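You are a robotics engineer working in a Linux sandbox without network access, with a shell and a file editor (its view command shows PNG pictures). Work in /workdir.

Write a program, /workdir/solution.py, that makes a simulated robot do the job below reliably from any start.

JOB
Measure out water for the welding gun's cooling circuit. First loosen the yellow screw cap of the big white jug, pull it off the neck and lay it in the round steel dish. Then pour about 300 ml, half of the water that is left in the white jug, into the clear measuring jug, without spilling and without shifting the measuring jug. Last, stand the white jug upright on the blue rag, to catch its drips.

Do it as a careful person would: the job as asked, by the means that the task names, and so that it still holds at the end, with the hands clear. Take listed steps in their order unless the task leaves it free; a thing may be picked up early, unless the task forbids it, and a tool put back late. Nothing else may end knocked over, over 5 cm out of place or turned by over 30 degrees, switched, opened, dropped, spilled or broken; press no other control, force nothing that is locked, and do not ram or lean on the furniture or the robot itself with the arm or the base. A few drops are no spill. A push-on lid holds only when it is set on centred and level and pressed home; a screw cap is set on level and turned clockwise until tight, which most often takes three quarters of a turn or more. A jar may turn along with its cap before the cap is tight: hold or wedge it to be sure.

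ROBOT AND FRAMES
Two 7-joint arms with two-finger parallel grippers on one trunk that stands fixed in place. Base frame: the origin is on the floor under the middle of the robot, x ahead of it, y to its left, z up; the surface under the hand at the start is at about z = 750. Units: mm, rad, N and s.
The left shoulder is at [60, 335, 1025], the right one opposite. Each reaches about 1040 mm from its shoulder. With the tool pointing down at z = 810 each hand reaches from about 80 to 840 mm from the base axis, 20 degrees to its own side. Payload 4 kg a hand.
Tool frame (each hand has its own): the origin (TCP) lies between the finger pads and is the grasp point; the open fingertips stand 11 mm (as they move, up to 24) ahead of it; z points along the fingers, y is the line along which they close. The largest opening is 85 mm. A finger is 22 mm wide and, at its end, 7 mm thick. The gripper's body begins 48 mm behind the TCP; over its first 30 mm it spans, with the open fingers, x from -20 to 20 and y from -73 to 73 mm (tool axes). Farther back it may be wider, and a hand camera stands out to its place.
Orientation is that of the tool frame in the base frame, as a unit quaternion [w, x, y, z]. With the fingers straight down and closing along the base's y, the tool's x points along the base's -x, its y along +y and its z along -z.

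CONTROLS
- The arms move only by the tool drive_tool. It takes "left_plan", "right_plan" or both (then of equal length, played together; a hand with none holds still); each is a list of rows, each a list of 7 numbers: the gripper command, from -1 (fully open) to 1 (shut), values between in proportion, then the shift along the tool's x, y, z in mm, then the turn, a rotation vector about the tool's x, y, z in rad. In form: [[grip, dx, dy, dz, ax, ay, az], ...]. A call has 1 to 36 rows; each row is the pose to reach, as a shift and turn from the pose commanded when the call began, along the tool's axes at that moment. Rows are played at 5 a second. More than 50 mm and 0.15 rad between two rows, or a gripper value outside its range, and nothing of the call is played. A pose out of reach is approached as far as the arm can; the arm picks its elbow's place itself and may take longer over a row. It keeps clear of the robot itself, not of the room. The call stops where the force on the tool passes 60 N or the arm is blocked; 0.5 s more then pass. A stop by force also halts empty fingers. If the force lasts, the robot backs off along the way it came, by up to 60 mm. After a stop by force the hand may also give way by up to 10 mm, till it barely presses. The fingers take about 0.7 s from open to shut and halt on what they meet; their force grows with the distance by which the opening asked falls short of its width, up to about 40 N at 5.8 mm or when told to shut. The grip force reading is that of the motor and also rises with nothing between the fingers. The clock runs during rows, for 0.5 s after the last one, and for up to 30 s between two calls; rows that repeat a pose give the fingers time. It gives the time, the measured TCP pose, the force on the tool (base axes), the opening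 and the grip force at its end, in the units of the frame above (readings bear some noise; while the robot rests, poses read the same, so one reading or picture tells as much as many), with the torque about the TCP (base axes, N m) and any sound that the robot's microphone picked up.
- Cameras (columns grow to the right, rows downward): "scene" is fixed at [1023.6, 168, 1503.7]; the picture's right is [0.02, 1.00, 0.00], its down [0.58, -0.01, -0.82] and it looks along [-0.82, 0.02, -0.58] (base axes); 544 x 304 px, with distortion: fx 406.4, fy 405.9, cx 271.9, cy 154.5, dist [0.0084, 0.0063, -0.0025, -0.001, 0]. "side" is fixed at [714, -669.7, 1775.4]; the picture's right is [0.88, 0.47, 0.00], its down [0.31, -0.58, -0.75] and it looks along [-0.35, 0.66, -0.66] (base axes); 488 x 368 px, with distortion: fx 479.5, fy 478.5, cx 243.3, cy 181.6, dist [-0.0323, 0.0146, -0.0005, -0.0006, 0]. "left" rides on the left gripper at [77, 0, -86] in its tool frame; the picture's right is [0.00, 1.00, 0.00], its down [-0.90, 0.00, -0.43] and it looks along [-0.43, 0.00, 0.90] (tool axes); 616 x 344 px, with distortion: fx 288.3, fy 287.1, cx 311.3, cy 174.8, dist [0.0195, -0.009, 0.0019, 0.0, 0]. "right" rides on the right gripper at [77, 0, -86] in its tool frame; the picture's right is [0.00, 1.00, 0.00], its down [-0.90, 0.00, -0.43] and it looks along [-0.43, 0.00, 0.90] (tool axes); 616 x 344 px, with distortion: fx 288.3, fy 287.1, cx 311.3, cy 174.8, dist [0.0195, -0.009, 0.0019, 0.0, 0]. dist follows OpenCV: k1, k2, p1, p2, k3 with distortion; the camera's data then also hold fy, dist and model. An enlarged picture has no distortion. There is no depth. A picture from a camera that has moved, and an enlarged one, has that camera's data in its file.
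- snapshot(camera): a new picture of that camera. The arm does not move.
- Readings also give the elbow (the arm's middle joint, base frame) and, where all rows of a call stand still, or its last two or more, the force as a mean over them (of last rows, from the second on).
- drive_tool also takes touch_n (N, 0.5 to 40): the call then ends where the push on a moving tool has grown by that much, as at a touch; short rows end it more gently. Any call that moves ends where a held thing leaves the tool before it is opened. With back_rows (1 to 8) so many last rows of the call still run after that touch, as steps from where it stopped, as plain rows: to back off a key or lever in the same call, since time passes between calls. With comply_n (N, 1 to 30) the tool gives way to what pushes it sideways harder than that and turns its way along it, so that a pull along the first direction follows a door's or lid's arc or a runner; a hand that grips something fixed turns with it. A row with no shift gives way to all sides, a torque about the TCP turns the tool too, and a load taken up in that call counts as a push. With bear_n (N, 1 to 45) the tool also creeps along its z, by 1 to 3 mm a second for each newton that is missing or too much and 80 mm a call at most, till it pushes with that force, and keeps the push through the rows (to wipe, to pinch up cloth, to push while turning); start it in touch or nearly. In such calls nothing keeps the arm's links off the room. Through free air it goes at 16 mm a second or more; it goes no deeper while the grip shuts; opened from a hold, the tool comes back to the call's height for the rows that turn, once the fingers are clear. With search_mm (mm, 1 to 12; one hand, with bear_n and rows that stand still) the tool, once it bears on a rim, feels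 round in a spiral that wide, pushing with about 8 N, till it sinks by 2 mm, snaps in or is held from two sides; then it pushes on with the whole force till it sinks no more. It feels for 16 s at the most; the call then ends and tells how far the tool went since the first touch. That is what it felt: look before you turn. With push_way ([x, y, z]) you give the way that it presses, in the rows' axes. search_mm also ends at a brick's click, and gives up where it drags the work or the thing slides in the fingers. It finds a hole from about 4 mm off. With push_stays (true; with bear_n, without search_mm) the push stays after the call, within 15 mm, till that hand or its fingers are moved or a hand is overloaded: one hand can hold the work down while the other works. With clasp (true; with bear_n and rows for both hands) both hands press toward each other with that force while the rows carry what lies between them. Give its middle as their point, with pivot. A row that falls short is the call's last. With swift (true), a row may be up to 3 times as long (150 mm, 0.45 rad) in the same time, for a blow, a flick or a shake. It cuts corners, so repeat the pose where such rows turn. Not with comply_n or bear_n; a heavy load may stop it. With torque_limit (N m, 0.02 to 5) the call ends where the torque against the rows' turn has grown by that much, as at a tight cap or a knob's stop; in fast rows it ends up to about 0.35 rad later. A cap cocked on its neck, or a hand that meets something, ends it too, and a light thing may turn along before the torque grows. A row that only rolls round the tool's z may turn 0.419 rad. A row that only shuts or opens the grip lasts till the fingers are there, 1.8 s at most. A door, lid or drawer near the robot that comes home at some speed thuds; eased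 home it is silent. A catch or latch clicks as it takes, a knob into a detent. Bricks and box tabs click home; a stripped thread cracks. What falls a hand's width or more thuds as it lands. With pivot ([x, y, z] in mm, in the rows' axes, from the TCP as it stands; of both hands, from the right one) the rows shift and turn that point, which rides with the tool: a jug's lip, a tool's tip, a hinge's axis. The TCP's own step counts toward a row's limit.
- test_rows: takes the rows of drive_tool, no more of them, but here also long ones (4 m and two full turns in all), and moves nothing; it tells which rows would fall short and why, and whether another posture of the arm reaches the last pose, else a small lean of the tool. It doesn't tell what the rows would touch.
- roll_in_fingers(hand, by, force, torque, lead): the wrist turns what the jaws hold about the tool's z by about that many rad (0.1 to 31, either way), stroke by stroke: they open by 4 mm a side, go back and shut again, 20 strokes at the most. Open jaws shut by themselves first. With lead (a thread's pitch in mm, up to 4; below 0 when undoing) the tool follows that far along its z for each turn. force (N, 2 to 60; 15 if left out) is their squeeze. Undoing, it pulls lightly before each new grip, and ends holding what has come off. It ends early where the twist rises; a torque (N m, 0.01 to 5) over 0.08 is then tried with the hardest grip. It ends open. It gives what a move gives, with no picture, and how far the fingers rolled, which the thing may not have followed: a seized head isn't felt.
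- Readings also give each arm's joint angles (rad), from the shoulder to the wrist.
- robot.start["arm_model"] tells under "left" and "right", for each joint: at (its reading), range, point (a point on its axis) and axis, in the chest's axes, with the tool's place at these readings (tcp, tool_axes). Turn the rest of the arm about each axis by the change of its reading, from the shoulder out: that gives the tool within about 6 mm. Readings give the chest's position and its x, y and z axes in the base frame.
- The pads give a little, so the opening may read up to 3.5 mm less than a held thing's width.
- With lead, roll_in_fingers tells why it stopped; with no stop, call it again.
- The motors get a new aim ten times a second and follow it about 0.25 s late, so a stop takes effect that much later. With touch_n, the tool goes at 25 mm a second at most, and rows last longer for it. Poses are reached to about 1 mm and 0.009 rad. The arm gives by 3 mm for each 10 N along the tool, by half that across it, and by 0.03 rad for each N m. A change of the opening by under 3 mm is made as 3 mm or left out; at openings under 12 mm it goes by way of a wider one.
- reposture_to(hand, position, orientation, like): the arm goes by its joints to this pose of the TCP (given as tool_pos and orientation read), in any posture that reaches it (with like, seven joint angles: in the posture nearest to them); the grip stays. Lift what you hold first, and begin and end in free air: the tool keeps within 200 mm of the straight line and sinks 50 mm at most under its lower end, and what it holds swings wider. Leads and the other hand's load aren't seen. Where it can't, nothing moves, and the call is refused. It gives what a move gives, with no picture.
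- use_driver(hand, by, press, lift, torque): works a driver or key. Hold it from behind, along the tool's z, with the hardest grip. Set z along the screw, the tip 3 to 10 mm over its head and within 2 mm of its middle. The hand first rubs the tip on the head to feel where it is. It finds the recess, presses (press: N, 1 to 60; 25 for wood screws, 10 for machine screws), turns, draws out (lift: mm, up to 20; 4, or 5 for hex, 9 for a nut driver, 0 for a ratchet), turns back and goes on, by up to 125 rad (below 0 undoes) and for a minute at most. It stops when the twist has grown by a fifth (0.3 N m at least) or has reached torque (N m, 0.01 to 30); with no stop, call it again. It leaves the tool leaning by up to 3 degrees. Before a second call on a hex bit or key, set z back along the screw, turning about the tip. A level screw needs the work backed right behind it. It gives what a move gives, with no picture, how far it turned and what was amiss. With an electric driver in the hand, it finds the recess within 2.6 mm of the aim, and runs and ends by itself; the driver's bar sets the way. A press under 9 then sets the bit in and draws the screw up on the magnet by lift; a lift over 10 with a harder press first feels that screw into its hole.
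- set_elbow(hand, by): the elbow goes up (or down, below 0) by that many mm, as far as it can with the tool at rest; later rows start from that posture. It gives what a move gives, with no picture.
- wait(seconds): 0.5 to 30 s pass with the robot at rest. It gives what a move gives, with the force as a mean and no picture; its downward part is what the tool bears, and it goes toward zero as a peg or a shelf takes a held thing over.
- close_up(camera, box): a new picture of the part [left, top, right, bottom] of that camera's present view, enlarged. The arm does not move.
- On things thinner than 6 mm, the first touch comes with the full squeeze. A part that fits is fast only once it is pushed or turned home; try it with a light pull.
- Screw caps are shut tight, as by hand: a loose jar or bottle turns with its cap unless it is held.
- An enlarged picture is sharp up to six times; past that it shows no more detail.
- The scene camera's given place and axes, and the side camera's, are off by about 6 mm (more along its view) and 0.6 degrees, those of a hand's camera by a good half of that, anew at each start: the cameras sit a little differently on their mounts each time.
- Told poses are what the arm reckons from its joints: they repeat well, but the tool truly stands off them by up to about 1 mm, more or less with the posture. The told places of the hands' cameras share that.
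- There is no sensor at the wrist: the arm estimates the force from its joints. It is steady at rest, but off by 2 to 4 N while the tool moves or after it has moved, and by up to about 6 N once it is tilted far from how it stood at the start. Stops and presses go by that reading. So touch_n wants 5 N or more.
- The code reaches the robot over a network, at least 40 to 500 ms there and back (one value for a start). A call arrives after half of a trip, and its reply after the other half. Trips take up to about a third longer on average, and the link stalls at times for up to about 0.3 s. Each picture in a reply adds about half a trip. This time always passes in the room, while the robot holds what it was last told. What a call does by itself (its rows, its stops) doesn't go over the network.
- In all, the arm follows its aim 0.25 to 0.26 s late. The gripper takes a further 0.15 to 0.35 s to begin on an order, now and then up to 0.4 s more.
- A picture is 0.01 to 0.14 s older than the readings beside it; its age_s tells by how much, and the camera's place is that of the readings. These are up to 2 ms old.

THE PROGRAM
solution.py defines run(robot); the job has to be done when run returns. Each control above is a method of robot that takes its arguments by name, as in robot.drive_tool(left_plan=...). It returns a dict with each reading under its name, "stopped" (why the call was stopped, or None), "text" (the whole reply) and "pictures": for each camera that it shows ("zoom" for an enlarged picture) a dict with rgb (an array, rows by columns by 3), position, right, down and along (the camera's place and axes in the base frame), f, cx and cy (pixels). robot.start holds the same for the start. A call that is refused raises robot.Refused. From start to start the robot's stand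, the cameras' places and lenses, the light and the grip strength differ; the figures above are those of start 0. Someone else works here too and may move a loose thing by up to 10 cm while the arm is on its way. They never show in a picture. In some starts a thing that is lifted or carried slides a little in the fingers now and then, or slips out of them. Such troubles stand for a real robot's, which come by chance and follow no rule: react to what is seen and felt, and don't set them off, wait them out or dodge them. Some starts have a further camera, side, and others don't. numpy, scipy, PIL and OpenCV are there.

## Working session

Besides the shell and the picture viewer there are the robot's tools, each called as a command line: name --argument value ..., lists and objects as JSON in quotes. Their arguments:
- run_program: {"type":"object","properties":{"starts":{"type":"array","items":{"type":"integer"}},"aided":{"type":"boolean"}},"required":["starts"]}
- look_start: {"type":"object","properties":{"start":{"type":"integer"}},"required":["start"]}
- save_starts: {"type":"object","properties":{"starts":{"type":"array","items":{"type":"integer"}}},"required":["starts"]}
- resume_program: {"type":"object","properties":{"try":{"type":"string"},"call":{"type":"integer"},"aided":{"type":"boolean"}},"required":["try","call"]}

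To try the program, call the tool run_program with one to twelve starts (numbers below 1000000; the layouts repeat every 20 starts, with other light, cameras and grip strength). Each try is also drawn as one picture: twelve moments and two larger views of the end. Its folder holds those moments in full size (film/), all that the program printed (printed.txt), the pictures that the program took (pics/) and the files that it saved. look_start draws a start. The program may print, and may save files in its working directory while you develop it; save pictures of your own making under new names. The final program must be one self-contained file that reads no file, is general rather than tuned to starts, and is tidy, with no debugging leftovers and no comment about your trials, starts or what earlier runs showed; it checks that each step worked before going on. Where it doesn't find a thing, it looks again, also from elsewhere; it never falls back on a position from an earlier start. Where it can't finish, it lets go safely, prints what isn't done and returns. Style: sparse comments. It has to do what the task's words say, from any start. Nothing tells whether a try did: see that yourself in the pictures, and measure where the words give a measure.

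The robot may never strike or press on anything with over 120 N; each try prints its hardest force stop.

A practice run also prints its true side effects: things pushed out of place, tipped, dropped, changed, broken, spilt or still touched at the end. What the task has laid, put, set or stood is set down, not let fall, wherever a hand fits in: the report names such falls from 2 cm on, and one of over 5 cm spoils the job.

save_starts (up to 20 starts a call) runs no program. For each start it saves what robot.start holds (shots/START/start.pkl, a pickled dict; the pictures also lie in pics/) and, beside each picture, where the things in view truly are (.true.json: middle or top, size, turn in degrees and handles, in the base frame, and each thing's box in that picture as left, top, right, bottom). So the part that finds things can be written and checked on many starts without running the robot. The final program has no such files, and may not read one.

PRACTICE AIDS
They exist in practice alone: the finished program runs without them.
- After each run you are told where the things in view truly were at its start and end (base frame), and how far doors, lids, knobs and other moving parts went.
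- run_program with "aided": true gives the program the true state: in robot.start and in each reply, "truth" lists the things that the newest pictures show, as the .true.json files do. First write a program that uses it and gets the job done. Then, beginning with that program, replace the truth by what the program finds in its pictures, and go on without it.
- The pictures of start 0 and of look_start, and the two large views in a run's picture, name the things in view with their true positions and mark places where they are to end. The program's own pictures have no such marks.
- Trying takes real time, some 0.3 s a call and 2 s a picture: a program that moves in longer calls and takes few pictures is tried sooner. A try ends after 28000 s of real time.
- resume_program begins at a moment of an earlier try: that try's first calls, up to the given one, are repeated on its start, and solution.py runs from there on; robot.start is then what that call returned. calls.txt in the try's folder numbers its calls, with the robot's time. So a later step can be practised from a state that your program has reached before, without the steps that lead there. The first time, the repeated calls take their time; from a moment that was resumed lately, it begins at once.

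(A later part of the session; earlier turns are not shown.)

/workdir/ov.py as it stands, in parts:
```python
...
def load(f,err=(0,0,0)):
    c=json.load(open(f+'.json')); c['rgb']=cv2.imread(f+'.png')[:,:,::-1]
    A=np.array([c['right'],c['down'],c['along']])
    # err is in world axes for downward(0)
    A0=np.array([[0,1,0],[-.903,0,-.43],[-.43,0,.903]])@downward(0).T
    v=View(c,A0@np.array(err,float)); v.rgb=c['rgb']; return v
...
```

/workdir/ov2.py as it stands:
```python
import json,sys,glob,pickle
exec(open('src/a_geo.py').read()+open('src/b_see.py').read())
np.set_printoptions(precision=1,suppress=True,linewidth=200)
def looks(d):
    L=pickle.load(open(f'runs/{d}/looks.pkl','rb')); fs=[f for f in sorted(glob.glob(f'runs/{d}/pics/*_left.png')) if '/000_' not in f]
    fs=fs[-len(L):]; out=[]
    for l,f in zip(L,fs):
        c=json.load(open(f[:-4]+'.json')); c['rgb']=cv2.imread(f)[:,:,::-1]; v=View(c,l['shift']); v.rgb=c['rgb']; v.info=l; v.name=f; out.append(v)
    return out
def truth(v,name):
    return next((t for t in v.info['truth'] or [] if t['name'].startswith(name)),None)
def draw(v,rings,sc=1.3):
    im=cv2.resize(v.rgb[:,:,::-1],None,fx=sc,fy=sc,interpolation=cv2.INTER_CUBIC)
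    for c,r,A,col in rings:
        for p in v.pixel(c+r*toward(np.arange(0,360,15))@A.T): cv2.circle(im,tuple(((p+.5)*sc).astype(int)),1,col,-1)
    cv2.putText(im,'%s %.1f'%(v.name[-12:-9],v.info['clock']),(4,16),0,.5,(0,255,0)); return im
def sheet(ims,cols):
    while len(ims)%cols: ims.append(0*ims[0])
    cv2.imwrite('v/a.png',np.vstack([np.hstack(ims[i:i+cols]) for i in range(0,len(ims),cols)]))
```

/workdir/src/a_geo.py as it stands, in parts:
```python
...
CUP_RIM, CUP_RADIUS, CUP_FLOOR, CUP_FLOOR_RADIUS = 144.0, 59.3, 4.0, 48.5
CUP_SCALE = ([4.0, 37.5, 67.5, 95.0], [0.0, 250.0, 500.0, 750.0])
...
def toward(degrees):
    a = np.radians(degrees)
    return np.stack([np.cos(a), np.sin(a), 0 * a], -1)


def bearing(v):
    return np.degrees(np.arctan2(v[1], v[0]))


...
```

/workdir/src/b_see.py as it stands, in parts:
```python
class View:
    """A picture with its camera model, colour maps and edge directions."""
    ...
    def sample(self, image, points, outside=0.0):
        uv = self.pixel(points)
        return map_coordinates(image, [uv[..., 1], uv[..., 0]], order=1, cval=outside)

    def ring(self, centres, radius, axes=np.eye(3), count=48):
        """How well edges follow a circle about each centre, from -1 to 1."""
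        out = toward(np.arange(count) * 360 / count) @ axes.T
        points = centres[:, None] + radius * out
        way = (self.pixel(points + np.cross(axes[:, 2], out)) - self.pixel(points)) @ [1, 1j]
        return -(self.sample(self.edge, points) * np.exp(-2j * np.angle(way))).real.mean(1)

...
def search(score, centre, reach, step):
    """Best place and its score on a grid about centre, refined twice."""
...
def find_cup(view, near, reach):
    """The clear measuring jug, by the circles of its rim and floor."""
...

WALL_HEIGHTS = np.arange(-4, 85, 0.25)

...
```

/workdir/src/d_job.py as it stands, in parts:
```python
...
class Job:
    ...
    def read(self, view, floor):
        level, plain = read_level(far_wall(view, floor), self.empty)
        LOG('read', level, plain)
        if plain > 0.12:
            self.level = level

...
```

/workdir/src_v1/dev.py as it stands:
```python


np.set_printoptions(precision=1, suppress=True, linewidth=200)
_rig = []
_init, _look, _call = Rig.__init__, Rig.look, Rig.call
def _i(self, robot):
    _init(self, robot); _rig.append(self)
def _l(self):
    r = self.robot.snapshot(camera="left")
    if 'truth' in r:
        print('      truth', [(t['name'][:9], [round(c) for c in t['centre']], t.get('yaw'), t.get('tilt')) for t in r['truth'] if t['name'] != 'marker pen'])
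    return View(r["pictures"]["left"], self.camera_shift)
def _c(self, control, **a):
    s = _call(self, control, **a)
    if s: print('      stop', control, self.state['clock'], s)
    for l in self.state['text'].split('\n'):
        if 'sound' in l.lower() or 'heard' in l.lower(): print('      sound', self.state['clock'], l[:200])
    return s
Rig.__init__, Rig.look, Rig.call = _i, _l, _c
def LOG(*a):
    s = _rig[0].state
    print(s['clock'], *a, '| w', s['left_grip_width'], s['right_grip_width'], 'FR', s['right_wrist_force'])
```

View /workdir/v/a.png

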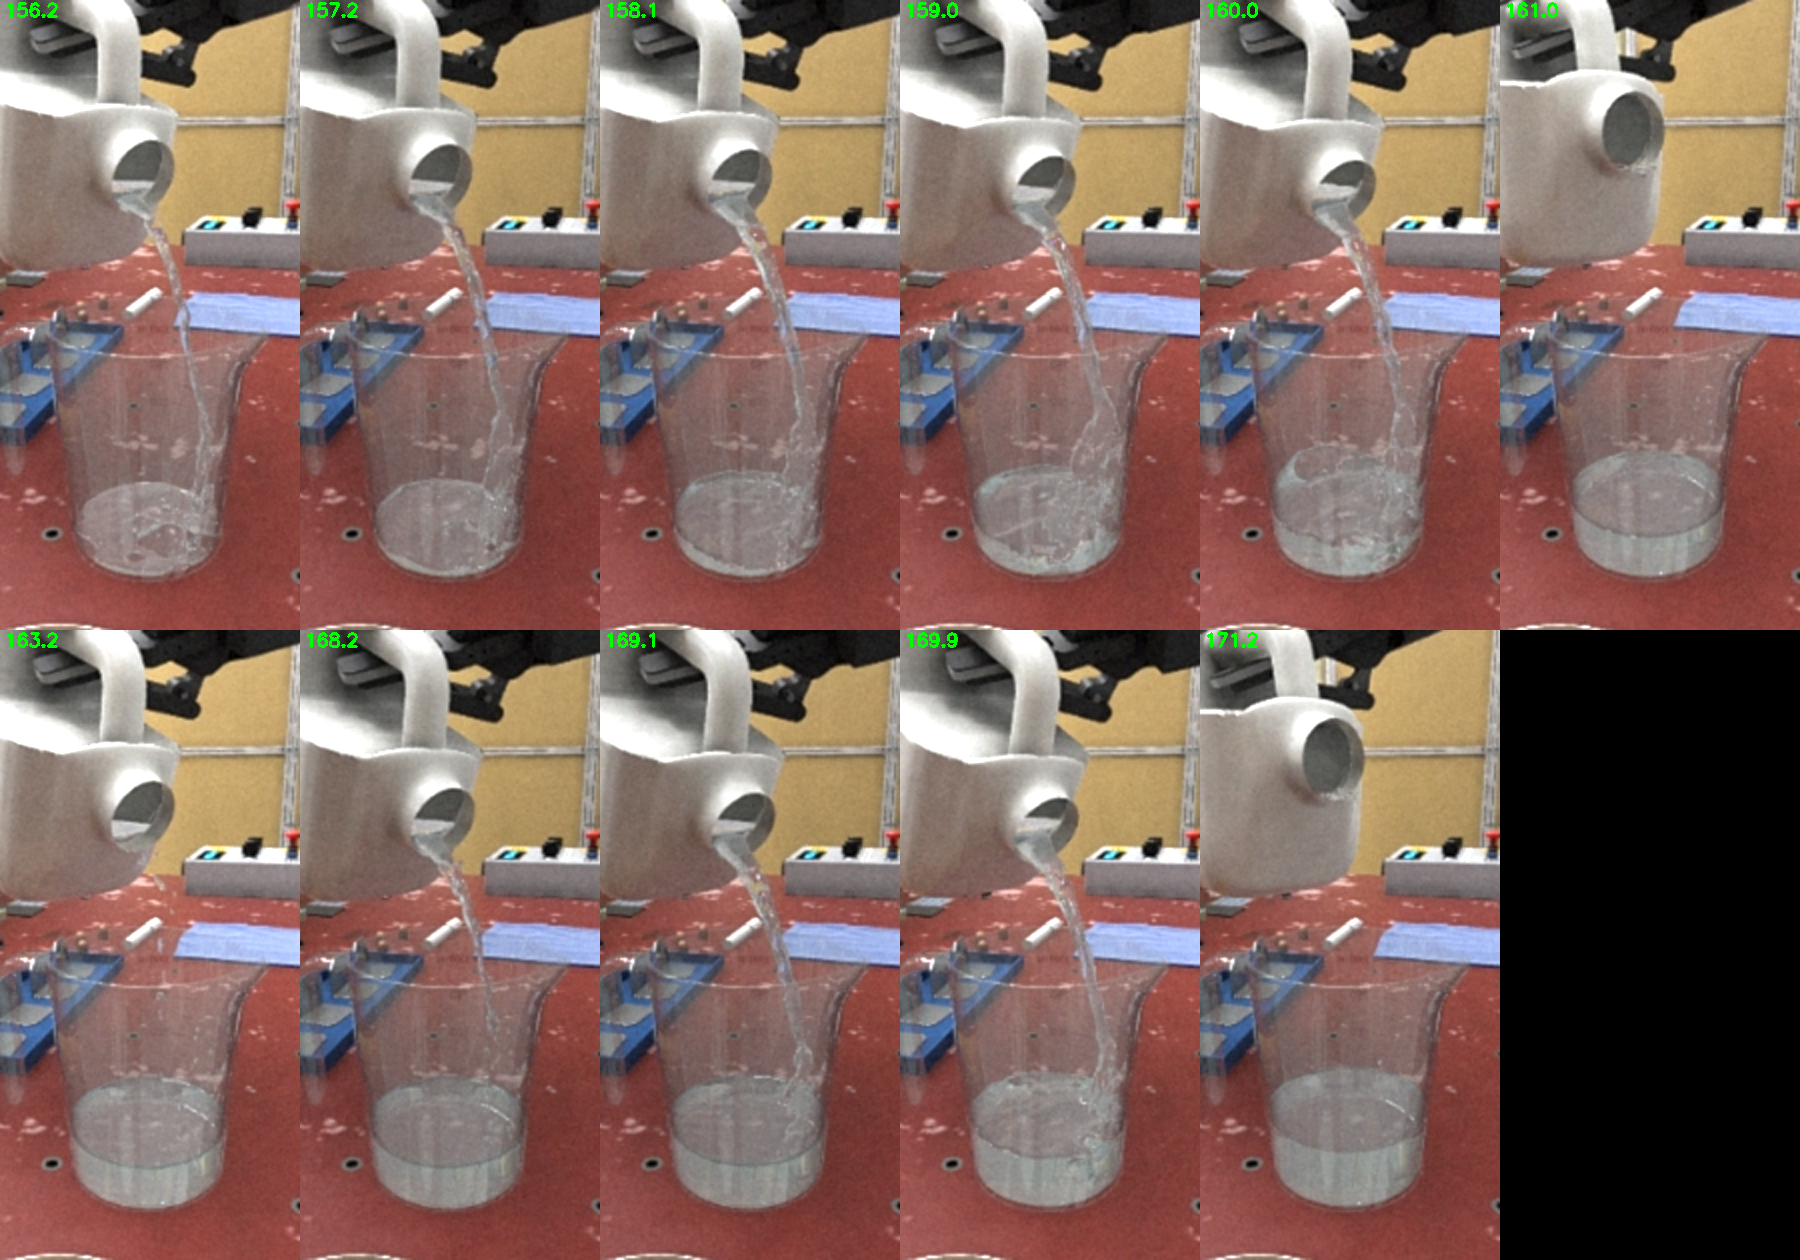

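```bash
cd /workdir; python3 - <<'E'
s=open('src/b_see.py').read()
old=s[s.index('WALL_HEIGHTS = '):]
new='''WALL_HEIGHTS = np.arange(-4, 75, 0.25)


def cup_wall(view, cup):
    """The redness of the bench as seen through the measuring jug, by height, in strips of its far and near wall."""
    strips = np.array([-36, -12, 12, 36, 144, 168, 192, 216])[:, None] + np.arange(-11, 12, 1.5)
    out = toward(bearing(cup - view.place) + strips)
    radii = np.interp(WALL_HEIGHTS, [CUP_FLOOR, CUP_RIM], [CUP_FLOOR_RADIUS, CUP_RADIUS - 1])
    return view.sample(view.red, cup + np.multiply.outer(radii, out) + WALL_HEIGHTS[:, None, None, None] * Z)


def read_level(wall, empty):
    """The water in ml, by how high it pales the wall; None if no waterline is plain."""
    weight = np.clip(empty - 0.05, 0, 0.1)
    paler = (weight * np.clip(1 - wall / np.maximum(empty, 0.05), -0.2, 1.2)).sum(2) / (weight.sum(2) + 0.05)
    steps = np.array([np.convolve(strip, np.repeat([-1, 0, 1], [14, 3, 14]) / 14, "valid") for strip in paler.T])
    heights = WALL_HEIGHTS[steps.argmax(1) + 15][steps.max(1) > 0.16]
    DBG(WALL_HEIGHTS[steps.argmax(1) + 15], steps.max(1))
    if len(heights) >= 4:
        return float(np.interp(np.median(heights), *CUP_SCALE))
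'''
open('src/b_see.py','w').write(s.replace(old,new))
s=open('ov2.py').read()
s=s.replace("fs=fs[-len(L):]; out=[]","fs=fs[:len(L)] if not RES else fs[-len(L):]; out=[]").replace("def looks(d):","def DBG(h,s): print('     ',h,(100*s).astype(int),end=' ')\ndef looks(d,RES=False):")
open('ov2.py','w').write(s)
E
cat > t11.py <<'E'
from ov2 import *
V=[v for v in looks('014_start3') if v.info['clock']>144]
floor=np.array([426.5,437,750]); empty=cup_wall(V[0],floor)
for v in V:
    L=read_level(cup_wall(v,floor),empty); c=find_cup(v,floor,(130,130))
    print(v.info['clock'],L and round(L),c.place,round(c.quality,2))
fs=sorted(glob.glob('runs/006_start1/pics/*_left.png'))
def ld(f):
    c=json.load(open(f[:-4]+'.json')); c['rgb']=cv2.imread(f)[:,:,::-1]; return View(c)
v=ld(fs[3]); floor=search(lambda p:v.ring(p+4*Z,48.5),np.array([428,386.6,750]),(6,6,0),1.5)[0]; print(floor); empty=cup_wall(v,floor)
for f in fs[8:24]:
    L=read_level(cup_wall(ld(f),floor),empty); print(L and round(L))
E
python3 t11.py
```

```text
      [-0.2 -0.2 -0.2 -0.2 -0.2 -0.2 -0.2 -0.2] [0 0 0 0 0 0 0 0] 144.2 None [426.8 436.3 750. ] 0.53
      [60.8 48.2  5.2 10.8 63.5 71.  46.  65.8] [7 8 7 7 5 6 6 4] 146.6 None [426.2 436.  750. ] 0.52
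      [60.8 17.5 67.5 47.2 27.2 53.2 45.8 19.2] [7 7 5 7 5 5 6 6] 148.2 None [425.8 436.3 750. ] 0.51
      [30.8 17.5 51.5 28.8 17.5 71.  61.5 43.5] [ 6 10  7  7  5  4  8  3] 149.3 None [426.2 436.3 750. ] 0.52
      [30.8 17.5 50.  10.8 65.  71.  61.8 33.8] [6 9 6 8 5 5 7 7] 150.1 None [425.8 436.7 750. ] 0.51
      [62.  16.8 49.2  3.  48.5 64.2 46.5 52. ] [7 7 8 7 5 5 6 5] 151.0 None [425.8 436.7 750. ] 0.5
      [30.8 17.  45.8 25.  48.  19.2 12.  44.2] [7 6 5 6 4 5 7 6] 152.3 None [426.2 436.3 750. ] 0.52
      [50.2 17.5 19.  27.  49.8 55.2 45.8 32.8] [5 5 8 9 5 6 5 4] 153.2 None [426.2 436.7 750. ] 0.52
      [61.  47.2 45.5 27.  50.5 54.8 45.  44.2] [8 6 6 9 5 5 6 6] 154.0 None [426.2 436.7 750. ] 0.53
      [62.  18.2 50.2 30.  63.8 33.  28.8 32.5] [ 8  8  6  5  5  8 15 11] 155.4 None [426.2 436.7 750. ] 0.51
      [29.5 19.2  4.8 10.5 63.2 63.5 70.  41.8] [11  5  8  6  4  9  5 10] 156.2 None [425.5 436.7 750. ] 0.46
      [ 3.2  5.2  4.8  5.2 50.8 70.5 64.2 60. ] [20 25 28 17 11 20 20 16] 157.2 9 [426.2 436.7 750. ] 0.51
      [61.5  6.5  7.5 10.  64.2 71.  71.  64. ] [16 33 32 37 16 32 22 13] 158.1 450 [430.2 436.3 750. ] 0.47
      [13.5 15.  14.2 15.8 65.  12.8 10.8 62.2] [22 38 36 34 24 21 15 11] 159.0 79 [427.5 434.7 750. ] 0.43
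      [ 9.5 17.2 19.  19.  69.5 18.8 15.  63.8] [15 38 47 54 29 20 18 18] 160.0 112 [427.8 435.7 750. ] 0.39
      [21.  28.5 33.5 37.2 69.8 26.8 26.2 23.5] [24 35 25 41 34 21 22 24] 161.0 176 [427.5 435.  750. ] 0.41
      [30.5 29.5 29.8 30.  32.5 32.8 32.5 33.2] [52 41 42 57 21 25 26 19] 163.2 205 [427.5 434.7 750. ] 0.41
      [32.2 32.8 32.8 32.2 35.2 34.5 34.5 35.8] [53 41 45 56 21 27 26 22] 168.2 221 [428.5 439.3 750. ] 0.4
      [32.8 32.8 32.8 32.5 34.5 34.2 35.5 36. ] [48 47 49 54 20 24 27 23] 169.1 220 [426.8 436.  750. ] 0.38
      [35.8 34.8 33.8 34.2 36.  36.  36.2 36.2] [33 47 43 60 23 26 29 21] 169.9 238 [428.8 438.3 750. ] 0.37
      [36.2 35.8 36.2 37.5 39.  38.8 37.2 39.8] [39 41 34 57 16 22 21 18] 171.2 249 [426.8 437.  750. ] 0.4
[429.2 386.8 750. ]
      [32.8 38.8  0.8 53.5 51.5 19.  30.8 34.8] [2 1 2 2 1 0 1 1] None
      [35.  25.8  1.  66.  51.  54.2 58.5 64. ] [2 2 2 2 1 0 0 1] None
      [40.   4.8  3.  -0.2 52.2 71.  45.8 35.8] [1 3 4 8 9 8 7 1] None
      [ 8.   7.   5.2  4.5 60.   9.2  8.5 10.5] [23 25 11 10  7  8 18 10] None
      [10.2 14.2 14.2 13.  12.  11.2  9.5 55. ] [33 22 27 32 16 18 18  7] 60
      [21.2 21.  20.8 21.8 22.8 18.8 21.5 22.8] [40 33 38 42  8 14 21 13] 129
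      [27.5 30.5 30.  27.8 28.  29.2 28.8 27.2] [40 14 23 34 11 10 12  9] None
      [37.  36.2 37.8 35.  38.8 39.8 32.8 35.8] [41 34 31 42 16 11 13 18] 243
      [40.2 41.8 42.2 40.8 41.2 37.8 35.  41.5] [41 25 34 44 18 14 14 17] 282
      [45.8 46.2 47.8 46.2 46.2 46.5 46.2 46.2] [41 35 26 46 16 13 22 17] 323
      [48.8 48.8 48.8 48.8 48.8 48.  49.5 47.5] [45 34 43 47 13 15 16 15] 344
      [54.2 53.5 53.5 55.2 47.  53.2 53.2 48.2] [47 37 28 46 15 17 19 21] 383
      [56.5 56.8 55.5 56.2 48.5 53.5 54.  49. ] [51 31 43 52 19 20 22 23] 394
      [59.2 59.8 60.2 60.  48.5 54.  54.5 49. ] [46 42 37 56 19 29 31 23] 411
      [61.  61.2 61.5 61.  49.  54.2 54.2 48.8] [48 42 34 61 20 30 30 24] 418
      [63.8 64.  64.  63.8 48.8 54.8 55.  49. ] [45 38 40 60 20 34 36 25] 432
```

```bash
cd /workdir; ls; cat build.sh; wc -l src/*; cat src/a_geo.py
```

```text
build.sh
camcorr1.npy
e1.py
e2.py
e3.py
e4.py
e5.py
e6.py
k2.py
k3.py
k4.py
kin.py
lib0.py
mont.py
mt.py
ortho.py
ov.py
ov2.py
pics
pr.py
runs
shots
solution.py
src
src_v1
start0
summ.py
t1.py
t10.py
t11.py
t2.py
t3.py
t4.py
t5.py
t6.py
t7.py
t8.py
t9.py
tp.py
tri.py
v
x1.py
cat src/a_geo.py src/b_see.py src/c_rig.py src/d_job.py src/dev.py "$@" > solution.py
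python3 -c "import solution"
   90 src/a_geo.py
  223 src/b_see.py
   83 src/c_rig.py
  368 src/d_job.py
   51 src/dev.py
    8 src/dry.py
  823 total
"""Uncap the white jug, pour half of its water into the measuring jug, stand it on the rag."""
from collections import namedtuple

import cv2
import numpy as np
from scipy.ndimage import map_coordinates
from scipy.spatial.transform import Rotation

X, Y, Z = np.eye(3)
BENCH = 750.0

# Sizes in mm. Jug frame: origin under the neck, x away from the handle, z up.
JUG_TOP, MOUTH_RADIUS, NECK_LENGTH = 255.0, 20.5, 9.0
BAR, BAR_WIDTH = np.array([-70.0, 0.0, 160.0]), 24.0
LIP = np.array([MOUTH_RADIUS, 0.0, JUG_TOP])
# The water in ml that the jug keeps at a tilt in degrees.
TILTS = np.array([95, 99, 103, 107, 111, 115, 119, 123, 127, 131, 135.0])
KEPT = np.array([1227, 1007, 782, 568, 423, 325, 252, 197, 153, 117, 90.0])
CAP_WIDTH, CAP_HEIGHT, CAP_MIDDLE = 48.0, 22.0, 260.0
DISH_RIM, DISH_RADIUS, DISH_FLOOR = 42.0, 74.5, 14.0
CUP_RIM, CUP_RADIUS, CUP_FLOOR, CUP_FLOOR_RADIUS = 144.0, 59.3, 4.0, 48.5
CUP_SCALE = ([4.0, 37.5, 67.5, 95.0], [0.0, 250.0, 500.0, 750.0])
RAG_HALF, RAG_TOP = 93.0, 3.0


Sighting = namedtuple("Sighting", "place quality heading", defaults=[0.0])


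class Setback(Exception):
    """A step did not work as planned."""


def unit(v):
    return np.asarray(v, float) / np.linalg.norm(v)


def toward(degrees):
    a = np.radians(degrees)
    return np.stack([np.cos(a), np.sin(a), 0 * a], -1)


def bearing(v):
    return np.degrees(np.arctan2(v[1], v[0]))


def wrap(degrees, period=360.0):
    return (degrees + period / 2) % period - period / 2


def apart(a, b):
    return float(np.linalg.norm((a - b)[:2]))


def at_height(point, height):
    return np.array([point[0], point[1], BENCH + height])


def turn(axis, degrees):
    return Rotation.from_rotvec(np.radians(degrees) * axis).as_matrix()


def frame(z, y):
    z = unit(z)
    y = unit(y - z * (y @ z))
    return np.column_stack([np.cross(y, z), y, z])


def downward(yaw):
    """Tool pointing down, its camera on the side of this bearing."""
    return frame(-Z, toward(yaw - 90))


def camera_pose(place, target):
    """Tool pose that puts the hand camera at place, under the fingers, looking at target."""
    along = unit(target - place)
    down = unit(Z - along * along[2])
    axes = frame(0.903 * along - 0.43 * down, np.cross(down, along))
    return place - axes @ [77.0, 0.0, -86.0], axes


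def jug_axes(heading, tilt=0.0):
    return turn(Z, heading) @ turn(Y, tilt)


# The bar is taken from the side, so that the pads bear the jug's tipping moment.
BAR_GRASP = frame(toward(-65) - np.tan(np.radians(15)) * Z, toward(25))


# Under the jug's weight the pads give by about this much.
LOADED_BAR, LOADED_GRASP = BAR + [1, -3, 1], turn(unit([3, 1.5, 2.5]), -4) @ BAR_GRASP
```

```bash
cd /workdir; cat src/b_see.py
```

```text
class View:
    """A picture with its camera model, colour maps and edge directions."""

    def __init__(self, picture, shift=np.zeros(3)):
        self.axes = np.array([picture["right"], picture["down"], picture["along"]], float)
        self.place = np.array(picture["position"], float) + shift @ self.axes
        self.focal = np.array([picture["f"], picture.get("fy", picture["f"])], float)
        self.centre = np.array([picture["cx"], picture["cy"]], float)
        self.dist = np.array(picture.get("dist", np.zeros(5)), float)
        rgb = cv2.GaussianBlur(np.asarray(picture["rgb"], np.float32), (0, 0), 0.8) + 4
        r, g, b = cv2.split(rgb)
        self.light = rgb.mean(2)
        self.red = (r - g) / (r + g)
        self.blue = (b - r) / (b + r)
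        self.yellow = ((g - b) / (g + b) > 0.3) & (self.red < 0.25) & (self.red > 0) & (r > 60)
        slope = (cv2.Sobel(rgb, -1, 1, 0) + 1j * cv2.Sobel(rgb, -1, 0, 1)) / 8
        twice = (slope ** 2).mean(2)
        real, imag, power = (cv2.GaussianBlur(m, (0, 0), 1.0) for m in
                             (twice.real.copy(), twice.imag.copy(), (abs(slope) ** 2).mean(2)))
        self.edge = (real + 1j * imag) / (power + 1 + 2 * np.percentile(power, 25))

    def pixel(self, points):
        d = (points - self.place) @ self.axes.T
        xy = np.clip(d[..., :2] / np.maximum(d[..., 2:], 1), -2, 2)
        x, y = xy[..., 0], xy[..., 1]
        k1, k2, p1, p2, k3 = self.dist
        s = x * x + y * y
        radial = 1 + s * (k1 + s * (k2 + s * k3))
        xy = np.stack([x * radial + 2 * p1 * x * y + p2 * (s + 2 * x * x),
                       y * radial + 2 * p2 * x * y + p1 * (s + 2 * y * y)], -1)
        return xy * self.focal + self.centre

    def ground(self, pixels, height):
        """Where these pixels' rays meet the plane at this height over the bench."""
        xy = ((np.reshape(pixels, (-1, 2)) - self.centre) / self.focal)[:, None]
        xy = cv2.undistortPoints(xy, np.eye(3), self.dist)[:, 0]
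        rays = np.column_stack([xy, np.ones(len(xy))]) @ self.axes
        return self.place + rays * (BENCH + height - self.place[2]) / np.minimum(rays[:, 2:], -1e-3)

    def sample(self, image, points, outside=0.0):
        uv = self.pixel(points)
        return map_coordinates(image, [uv[..., 1], uv[..., 0]], order=1, cval=outside)

    def ring(self, centres, radius, axes=np.eye(3), count=48):
        """How well edges follow a circle about each centre, from -1 to 1."""
        out = toward(np.arange(count) * 360 / count) @ axes.T
        points = centres[:, None] + radius * out
        way = (self.pixel(points + np.cross(axes[:, 2], out)) - self.pixel(points)) @ [1, 1j]
        return -(self.sample(self.edge, points) * np.exp(-2j * np.angle(way))).real.mean(1)

    def paleness(self, centres, radius):
        """How much less red a disc about each centre is than the bench round it."""
        out = toward(np.arange(0, 360, 30))
        inner, outer = (self.sample(self.red, centres[:, None] + k * radius * out, 0.15) for k in (0.8, 1.3))
        return np.percentile(outer, 70, axis=1) - np.percentile(inner, 70, axis=1)


def search(score, centre, reach, step):
    """Best place and its score on a grid about centre, refined twice."""
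    reach = np.array(reach, float)
    for _ in range(3):
        lines = [np.arange(-(r // step), r // step + 1) * step for r in reach]
        grid = centre + np.stack(np.meshgrid(*lines), -1).reshape(-1, 3)
        scores = np.concatenate([score(part) for part in np.array_split(grid, len(grid) // 4000 + 1)])
        centre = grid[scores.argmax()]
        reach, step = np.where(reach > 0, 1.01 * step, 0), step / 3
    return centre, float(scores.max())


def find_caps(view, height):
    """Yellow blobs that have the cap's size and shape if their middle is at this height."""
    mask = cv2.morphologyEx(view.yellow.astype(np.uint8), cv2.MORPH_OPEN, np.ones((3, 3)))
    found = []
    for outline in cv2.findContours(mask, cv2.RETR_EXTERNAL, cv2.CHAIN_APPROX_NONE)[0]:
        if len(outline) < 20:
            continue
        hull = cv2.convexHull(view.ground(outline.astype(float), height)[:, :2].astype(np.float32))
        moments, sides = cv2.moments(hull), sorted(cv2.minAreaRect(hull)[1])
        if not 0.8 * CAP_WIDTH < sides[0] < 1.2 * CAP_WIDTH:
            continue
        place = at_height(np.array([moments["m10"], moments["m01"]]) / moments["m00"], height)
        length = CAP_WIDTH + CAP_HEIGHT * apart(place, view.place) / (view.place[2] - place[2])
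        if sides[1] < 1.2 * length and moments["m00"] < 0.92 * sides[0] * sides[1]:
            found.append((abs(sides[0] - CAP_WIDTH) + abs(sides[1] - length) / 2, place))
    return [place for _, place in sorted(found, key=lambda f: f[0])]


def jug_parts():
    """Convex pieces of the white jug, as points in its frame."""
    out = toward(np.arange(0, 360, 22.5) + 11)

    def slab(back, front, half, height):
        corners = np.where(out > 0, [front - 21, half - 21, 0], [back + 21, 21 - half, 0])
        return corners + 21 * out + height * Z

    bar = [[BAR[0], 0, height] + BAR_WIDTH / 2 * out for height in (120, 198)]
    link = [-62, 0, 215] + BAR_WIDTH / 2 * out
    return [np.vstack(part) for part in (
        [slab(-85, 85, 59, 3), slab(-85, 85, 59, 118)],
        [slab(-26, 85, 59, 118), slab(-26, 85, 59, 195), slab(-26, 72, 51, 213), slab(-21, 21, 21, 240)],
        [*bar, link], [link, slab(-21, 21, 21, 228)])]


def find_heading(views, base):
    """The heading whose outline best covers the white of the jug, and the share that it covers."""
    headings, parts = np.arange(0, 360, 1.5), jug_parts()
    gain, area = np.zeros((2, len(headings)))
    for view in views:
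        white = np.nanmedian(view.sample(view.red, base + 190 * Z + 40 * toward(headings), np.nan))
        vote = np.clip((0.07 - abs(view.red - min(0.08, np.nan_to_num(white)))) / 0.03, -1, 1)
        vote[view.yellow | (view.light < 60) & (vote > 0)] = 0
        for i, heading in enumerate(headings):
            mask = np.zeros(vote.shape, np.uint8)
            for part in parts:
                outline = view.pixel(base + part @ jug_axes(heading).T)
                cv2.fillConvexPoly(mask, cv2.convexHull(np.round(16 * outline).astype(np.int32)), 1, shift=4)
            votes = vote[mask > 0]
            gain[i] += votes.sum() / np.sqrt(vote.size)
            area[i] += abs(votes).sum() / np.sqrt(vote.size)
    best = gain.argmax()
    return headings[best], gain[best] / max(area[best], 1e-6)


def mouth_score(view, centres, axes, arc=175):
    """How well the open neck, dark inside and white outside, fits these centres, on the arc opposite the lip."""
    out = toward(np.arange(180 - arc, 181 + arc, 10)) @ axes.T
    far = out @ (centres.mean(0) - view.place) > 0
    middles = centres[:, None] - NECK_LENGTH * far[:, None] * axes[:, 2]
    core, inner, outer = (view.sample(view.light, middles + (MOUTH_RADIUS + gap) * out, 1.0) for gap in (-9, -2, 2))
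    grey = abs(view.sample(view.red, middles + (MOUTH_RADIUS - 6) * out, 1.0)) < 0.1
    dark = np.maximum(core, inner)
    return np.tanh(10 * (outer - dark) / (outer + dark)).mean(1) * grey.mean(1)


def jug_under(view, tops):
    """The standing white jug, if one of these places is its top."""
    found = [Sighting(None, -1.0)]
    for top in tops:
        heading, quality = find_heading([view], at_height(top, 0))
        found.append(Sighting(at_height(top, 0), quality, heading))
    return max(found, key=lambda sighting: sighting.quality)


def within(places, near, reach):
    return [place for place in places if (abs(place[:2] - near[:2]) < reach).all()]


def find_capped_jug(view, near, reach):
    return jug_under(view, within(find_caps(view, CAP_MIDDLE), near, reach))


def find_open_jug(view, near, reach):
    top, quality = search(lambda places: mouth_score(view, places, np.eye(3)),
                          at_height(near, JUG_TOP + 2), [*reach, 0], 3.0)
    return jug_under(view, [top] if quality > 0.6 else [])


def find_loose_cap(view, near, reach):
    caps = within(find_caps(view, CAP_HEIGHT / 2), near, reach)
    return Sighting(caps[0], 1.0) if caps else Sighting(None, -1.0)


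def find_dish(view, near, reach):
    def score(places):
        rim = places + DISH_RIM * Z
        return view.ring(rim, DISH_RADIUS) * np.clip(view.paleness(rim, DISH_RADIUS) / 0.12, 0, 1)

    return Sighting(*search(score, at_height(near, 0), [*reach, 0], 5.0))


def find_cup(view, near, reach):
    """The clear measuring jug, by the circles of its rim and floor."""
    def score(places):
        rim = places + CUP_RIM * Z
        circles = view.ring(rim, CUP_RADIUS) + view.ring(places + CUP_FLOOR * Z, CUP_FLOOR_RADIUS)
        return circles / 2 * np.clip((0.16 - view.paleness(rim, CUP_RADIUS)) / 0.06, 0, 1)

    return Sighting(*search(score, at_height(near, 0), [*reach, 0], 3.0))


def find_rag(view, near, reach):
    """The rag's middle and turn: a square with blue inside and none round it."""
    blue = np.clip((view.blue - 0.15) / 0.1, 0, 1)
    bench = np.clip((view.red - 0.08) / 0.04, 0, 1) * ~view.yellow
    vote = blue - bench
    line = np.linspace(-1, 1, 8)
    square = np.array([[a, b, 0] for a in line for b in line])
    border = square[abs(square).max(1) == 1]
    inside = np.vstack([square * (RAG_HALF - 20), border * (RAG_HALF - 4), border * (RAG_HALF - 11)])
    outside = np.vstack([border * (RAG_HALF + 4), border * (RAG_HALF + 11)])
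    fits = []
    for yaw in range(-45, 45, 5):
        def score(places):
            votes = view.sample(vote, places[:, None] + inside @ turn(Z, yaw).T)
            spill = view.sample(blue, places[:, None] + outside @ turn(Z, yaw).T)
            return (votes.sum(1) - spill.sum(1)) / len(inside)

        fits.append(Sighting(*search(score, at_height(near, RAG_TOP), [*reach, 0], 15.0), yaw))
    return max(fits, key=lambda fit: fit.quality)




WALL_HEIGHTS = np.arange(-4, 75, 0.25)


def cup_wall(view, cup):
    """The redness of the bench as seen through the measuring jug, by height, in strips of its far and near wall."""
    strips = np.array([-36, -12, 12, 36, 144, 168, 192, 216])[:, None] + np.arange(-11, 12, 1.5)
    out = toward(bearing(cup - view.place) + strips)
    radii = np.interp(WALL_HEIGHTS, [CUP_FLOOR, CUP_RIM], [CUP_FLOOR_RADIUS, CUP_RADIUS - 1])
    return view.sample(view.red, cup + np.multiply.outer(radii, out) + WALL_HEIGHTS[:, None, None, None] * Z)


def read_level(wall, empty):
    """The water in ml, by how high it pales the wall; None if no waterline is plain."""
    weight = np.clip(empty - 0.05, 0, 0.1)
    paler = (weight * np.clip(1 - wall / np.maximum(empty, 0.05), -0.2, 1.2)).sum(2) / (weight.sum(2) + 0.05)
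    steps = np.array([np.convolve(strip, np.repeat([-1, 0, 1], [14, 3, 14]) / 14, "valid") for strip in paler.T])
    heights = WALL_HEIGHTS[steps.argmax(1) + 15][steps.max(1) > 0.16]
    DBG(WALL_HEIGHTS[steps.argmax(1) + 15], steps.max(1))
    if len(heights) >= 4:
        return float(np.interp(np.median(heights), *CUP_SCALE))
```

```bash
cd /workdir; cat src/c_rig.py; cat src/dev.py; cat src/dry.py
```

```text
def shares(length, eased):
    """Shares of a way that is so many rows long at top speed."""
    k = np.linspace(0, 1, int(length * (np.pi / 2 if eased else 1)) + 2)[1:]
    return (1 - np.cos(np.pi * k)) / 2 if eased else k


class Rig:
    """The robot, driven by poses in the base frame."""

    def __init__(self, robot):
        self.robot, self.state = robot, robot.start
        self.grips = {"left": -1.0, "right": -1.0}
        self.camera_shift = np.zeros(3)

    def call(self, control, **arguments):
        """Runs a control and returns why it stopped, if it did."""
        try:
            self.state = getattr(self.robot, control)(**arguments)
            return self.state["stopped"]
        except self.robot.Refused as refusal:
            self.state = self.robot.wait(seconds=0.5)
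            return f"refused: {refusal}"

    def pose(self, hand):
        w, x, y, z = self.state[hand + "_orientation"]
        return np.array(self.state[hand + "_tool_pos"], float), Rotation.from_quat([x, y, z, w]).as_matrix()

    def holds(self, hand, width):
        return self.grips[hand] == 1 and abs(self.state[hand + "_grip_width"] - width + 1) < 5

    def rows(self, hand, poses):
        place, axes = self.pose(hand)
        return [[self.grips[hand], *(axes.T @ (p - place)).tolist(),
                 *Rotation.from_matrix(axes.T @ a).as_rotvec().tolist()] for p, a in poses]

    def follow(self, hand, poses, **options):
        for i in range(0, len(poses), 36):
            stop = self.call("drive_tool", **{hand + "_plan": self.rows(hand, poses[i:i + 36])}, **options)
            if stop:
                return stop

    def line(self, hand, place, axes=None, step=35.0, swing=6.0, eased=False):
        """Poses from here to there, at most step mm and swing degrees apart."""
        start, start_axes = self.pose(hand)
        change = np.zeros(3) if axes is None else Rotation.from_matrix(axes @ start_axes.T).as_rotvec()
        length = max(np.linalg.norm(place - start) / step, np.degrees(np.linalg.norm(change)) / swing)
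        return [(start + k * (place - start), Rotation.from_rotvec(k * change).as_matrix() @ start_axes)
                for k in shares(length, eased)]

    def move(self, hand, place, axes=None, **pace):
        stop = self.follow(hand, self.line(hand, place, axes, **pace))
        if stop or np.linalg.norm(self.pose(hand)[0] - place) > 25:
            raise Setback(f"the {hand} hand fell short: {stop}")

    def rise(self, hand, height):
        place = self.pose(hand)[0]
        if place[2] < BENCH + height - 3:
            self.move(hand, at_height(place, height), step=20)

    def feel(self, hand, place, axes=None, force=7.0):
        """Moves slowly; returns the stop if something is touched on the way."""
        return self.follow(hand, self.line(hand, place, axes, step=4.5), touch_n=force)

    def roll(self, hand, wrist):
        """Rolls the tool about its own axis to this angle of the last joint."""
        angle = wrist - self.state[hand + "_joint angles"][6]
        steps = np.linspace(0, angle, int(abs(angle) / 0.3) + 2)[1:].tolist()
        self.call("drive_tool", **{hand + "_plan": [[self.grips[hand], 0, 0, 0, 0, 0, a] for a in steps]})

    def grip(self, hand, opening):
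        self.grips[hand] = 1 - 2 * opening / 85
        self.call("drive_tool", **{hand + "_plan": [[self.grips[hand], 0, 0, 0, 0, 0, 0]] * 2})

    def reposture(self, hand, place, axes, like):
        x, y, z, w = Rotation.from_matrix(axes).as_quat().tolist()
        stop = self.call("reposture_to", hand=hand, position=place.tolist(), orientation=[w, x, y, z], like=like)
        if stop:
            raise Setback(f"the {hand} arm could not change its posture: {stop}")

    def look(self):
        return View(self.robot.snapshot(camera="left")["pictures"]["left"], self.camera_shift)




import pickle
np.set_printoptions(precision=1, suppress=True, linewidth=200)
_rig, _last, _looks = [], {}, []
_init, _look, _call = Rig.__init__, Rig.look, Rig.call
def _jug(t, axes0):
    from scipy.optimize import least_squares
    c, h = np.array(t['centre'], float), np.array(t['handles'][0], float)
    def f(w):
        A = Rotation.from_rotvec(w).as_matrix() @ axes0
        return np.r_[A @ [-70, 0, 37] - (h - c), 1.5 * (np.degrees(np.arccos(np.clip(A[2, 2], -1, 1))) - t['tilt']), 3 * w]
    A = Rotation.from_rotvec(least_squares(f, np.ones(3) * 1e-3).x).as_matrix() @ axes0
    return c + 121 * A[:, 2], A
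def SHOW(r):
    out = []
    for t in r.get('truth', []):
        if t['name'][:5] not in ('deion', 'measu', 'shop ', 'lid', 'parts', 'wire '): continue
        v = ([round(c) for c in t['centre']], t.get('yaw'), t.get('tilt'))
        old = _last.get(t['name'])
        if old is None or max(abs(a - b) for a, b in zip(old[0], v[0])) > 2 or (old[2] or 0) != (v[2] or 0):
            _last[t['name']] = v
            s = f"{t['name'][:5]}{v[0]}{v[1]},{v[2]}"
            rig = _rig[0]
            if t['name'].startswith('deio') and rig.grips['right'] == 1:
                p, R = rig.pose('right'); A0 = R @ BAR_GRASP.T
                m, A = _jug(t, A0)
                s += f" (mouth {m.round()} in hand {(A0.T @ (m - p) + BAR).round()} rot {np.degrees(Rotation.from_matrix(A0.T @ A).as_rotvec()).round()})"
            if t['name'] == 'lid' and rig.grips['left'] == 1:
                p, R = rig.pose('left'); s += f" (in hand {(R.T @ (np.array(t['centre']) - p)).round()})"
            out.append(s)
    if out: print('        T', _rig[0].state['clock'], ' '.join(out))
def _i(self, robot):
    _init(self, robot); _rig.append(self)
def _l(self):
    r = self.robot.snapshot(camera="left")
    SHOW(r)
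    _looks.append(dict(clock=self.state['clock'], shift=self.camera_shift, truth=r.get('truth'), right=self.pose('right'), left=self.pose('left')))
    pickle.dump(_looks, open('looks.pkl', 'wb'))
    return View(r["pictures"]["left"], self.camera_shift)
def _c(self, control, **a):
    s = _call(self, control, **a)
    if s: print('      stop', control, self.state['clock'], s)
    for l in self.state['text'].split('\n'):
        if 'sound' in l.lower() or 'heard' in l.lower(): print('      sound', self.state['clock'], l[:200])
    SHOW(self.state)
    return s
Rig.__init__, Rig.look, Rig.call = _i, _l, _c
def LOG(*a):
    s = _rig[0].state
    print(s['clock'], *a, '| w', s['left_grip_width'], s['right_grip_width'], s['right_grip_force'], 'FR', s['right_wrist_force'])
def _pour(self):
    view = self.aim()
    self.tip(97)
    view = self.rig.look()
    self.hold_stayed(view)
    LOG('dry', self.tilt(), self.rig.state['right_joint angles'])
    self.tip(92, swing=5, eased=False)
Job.pour = _pour
```

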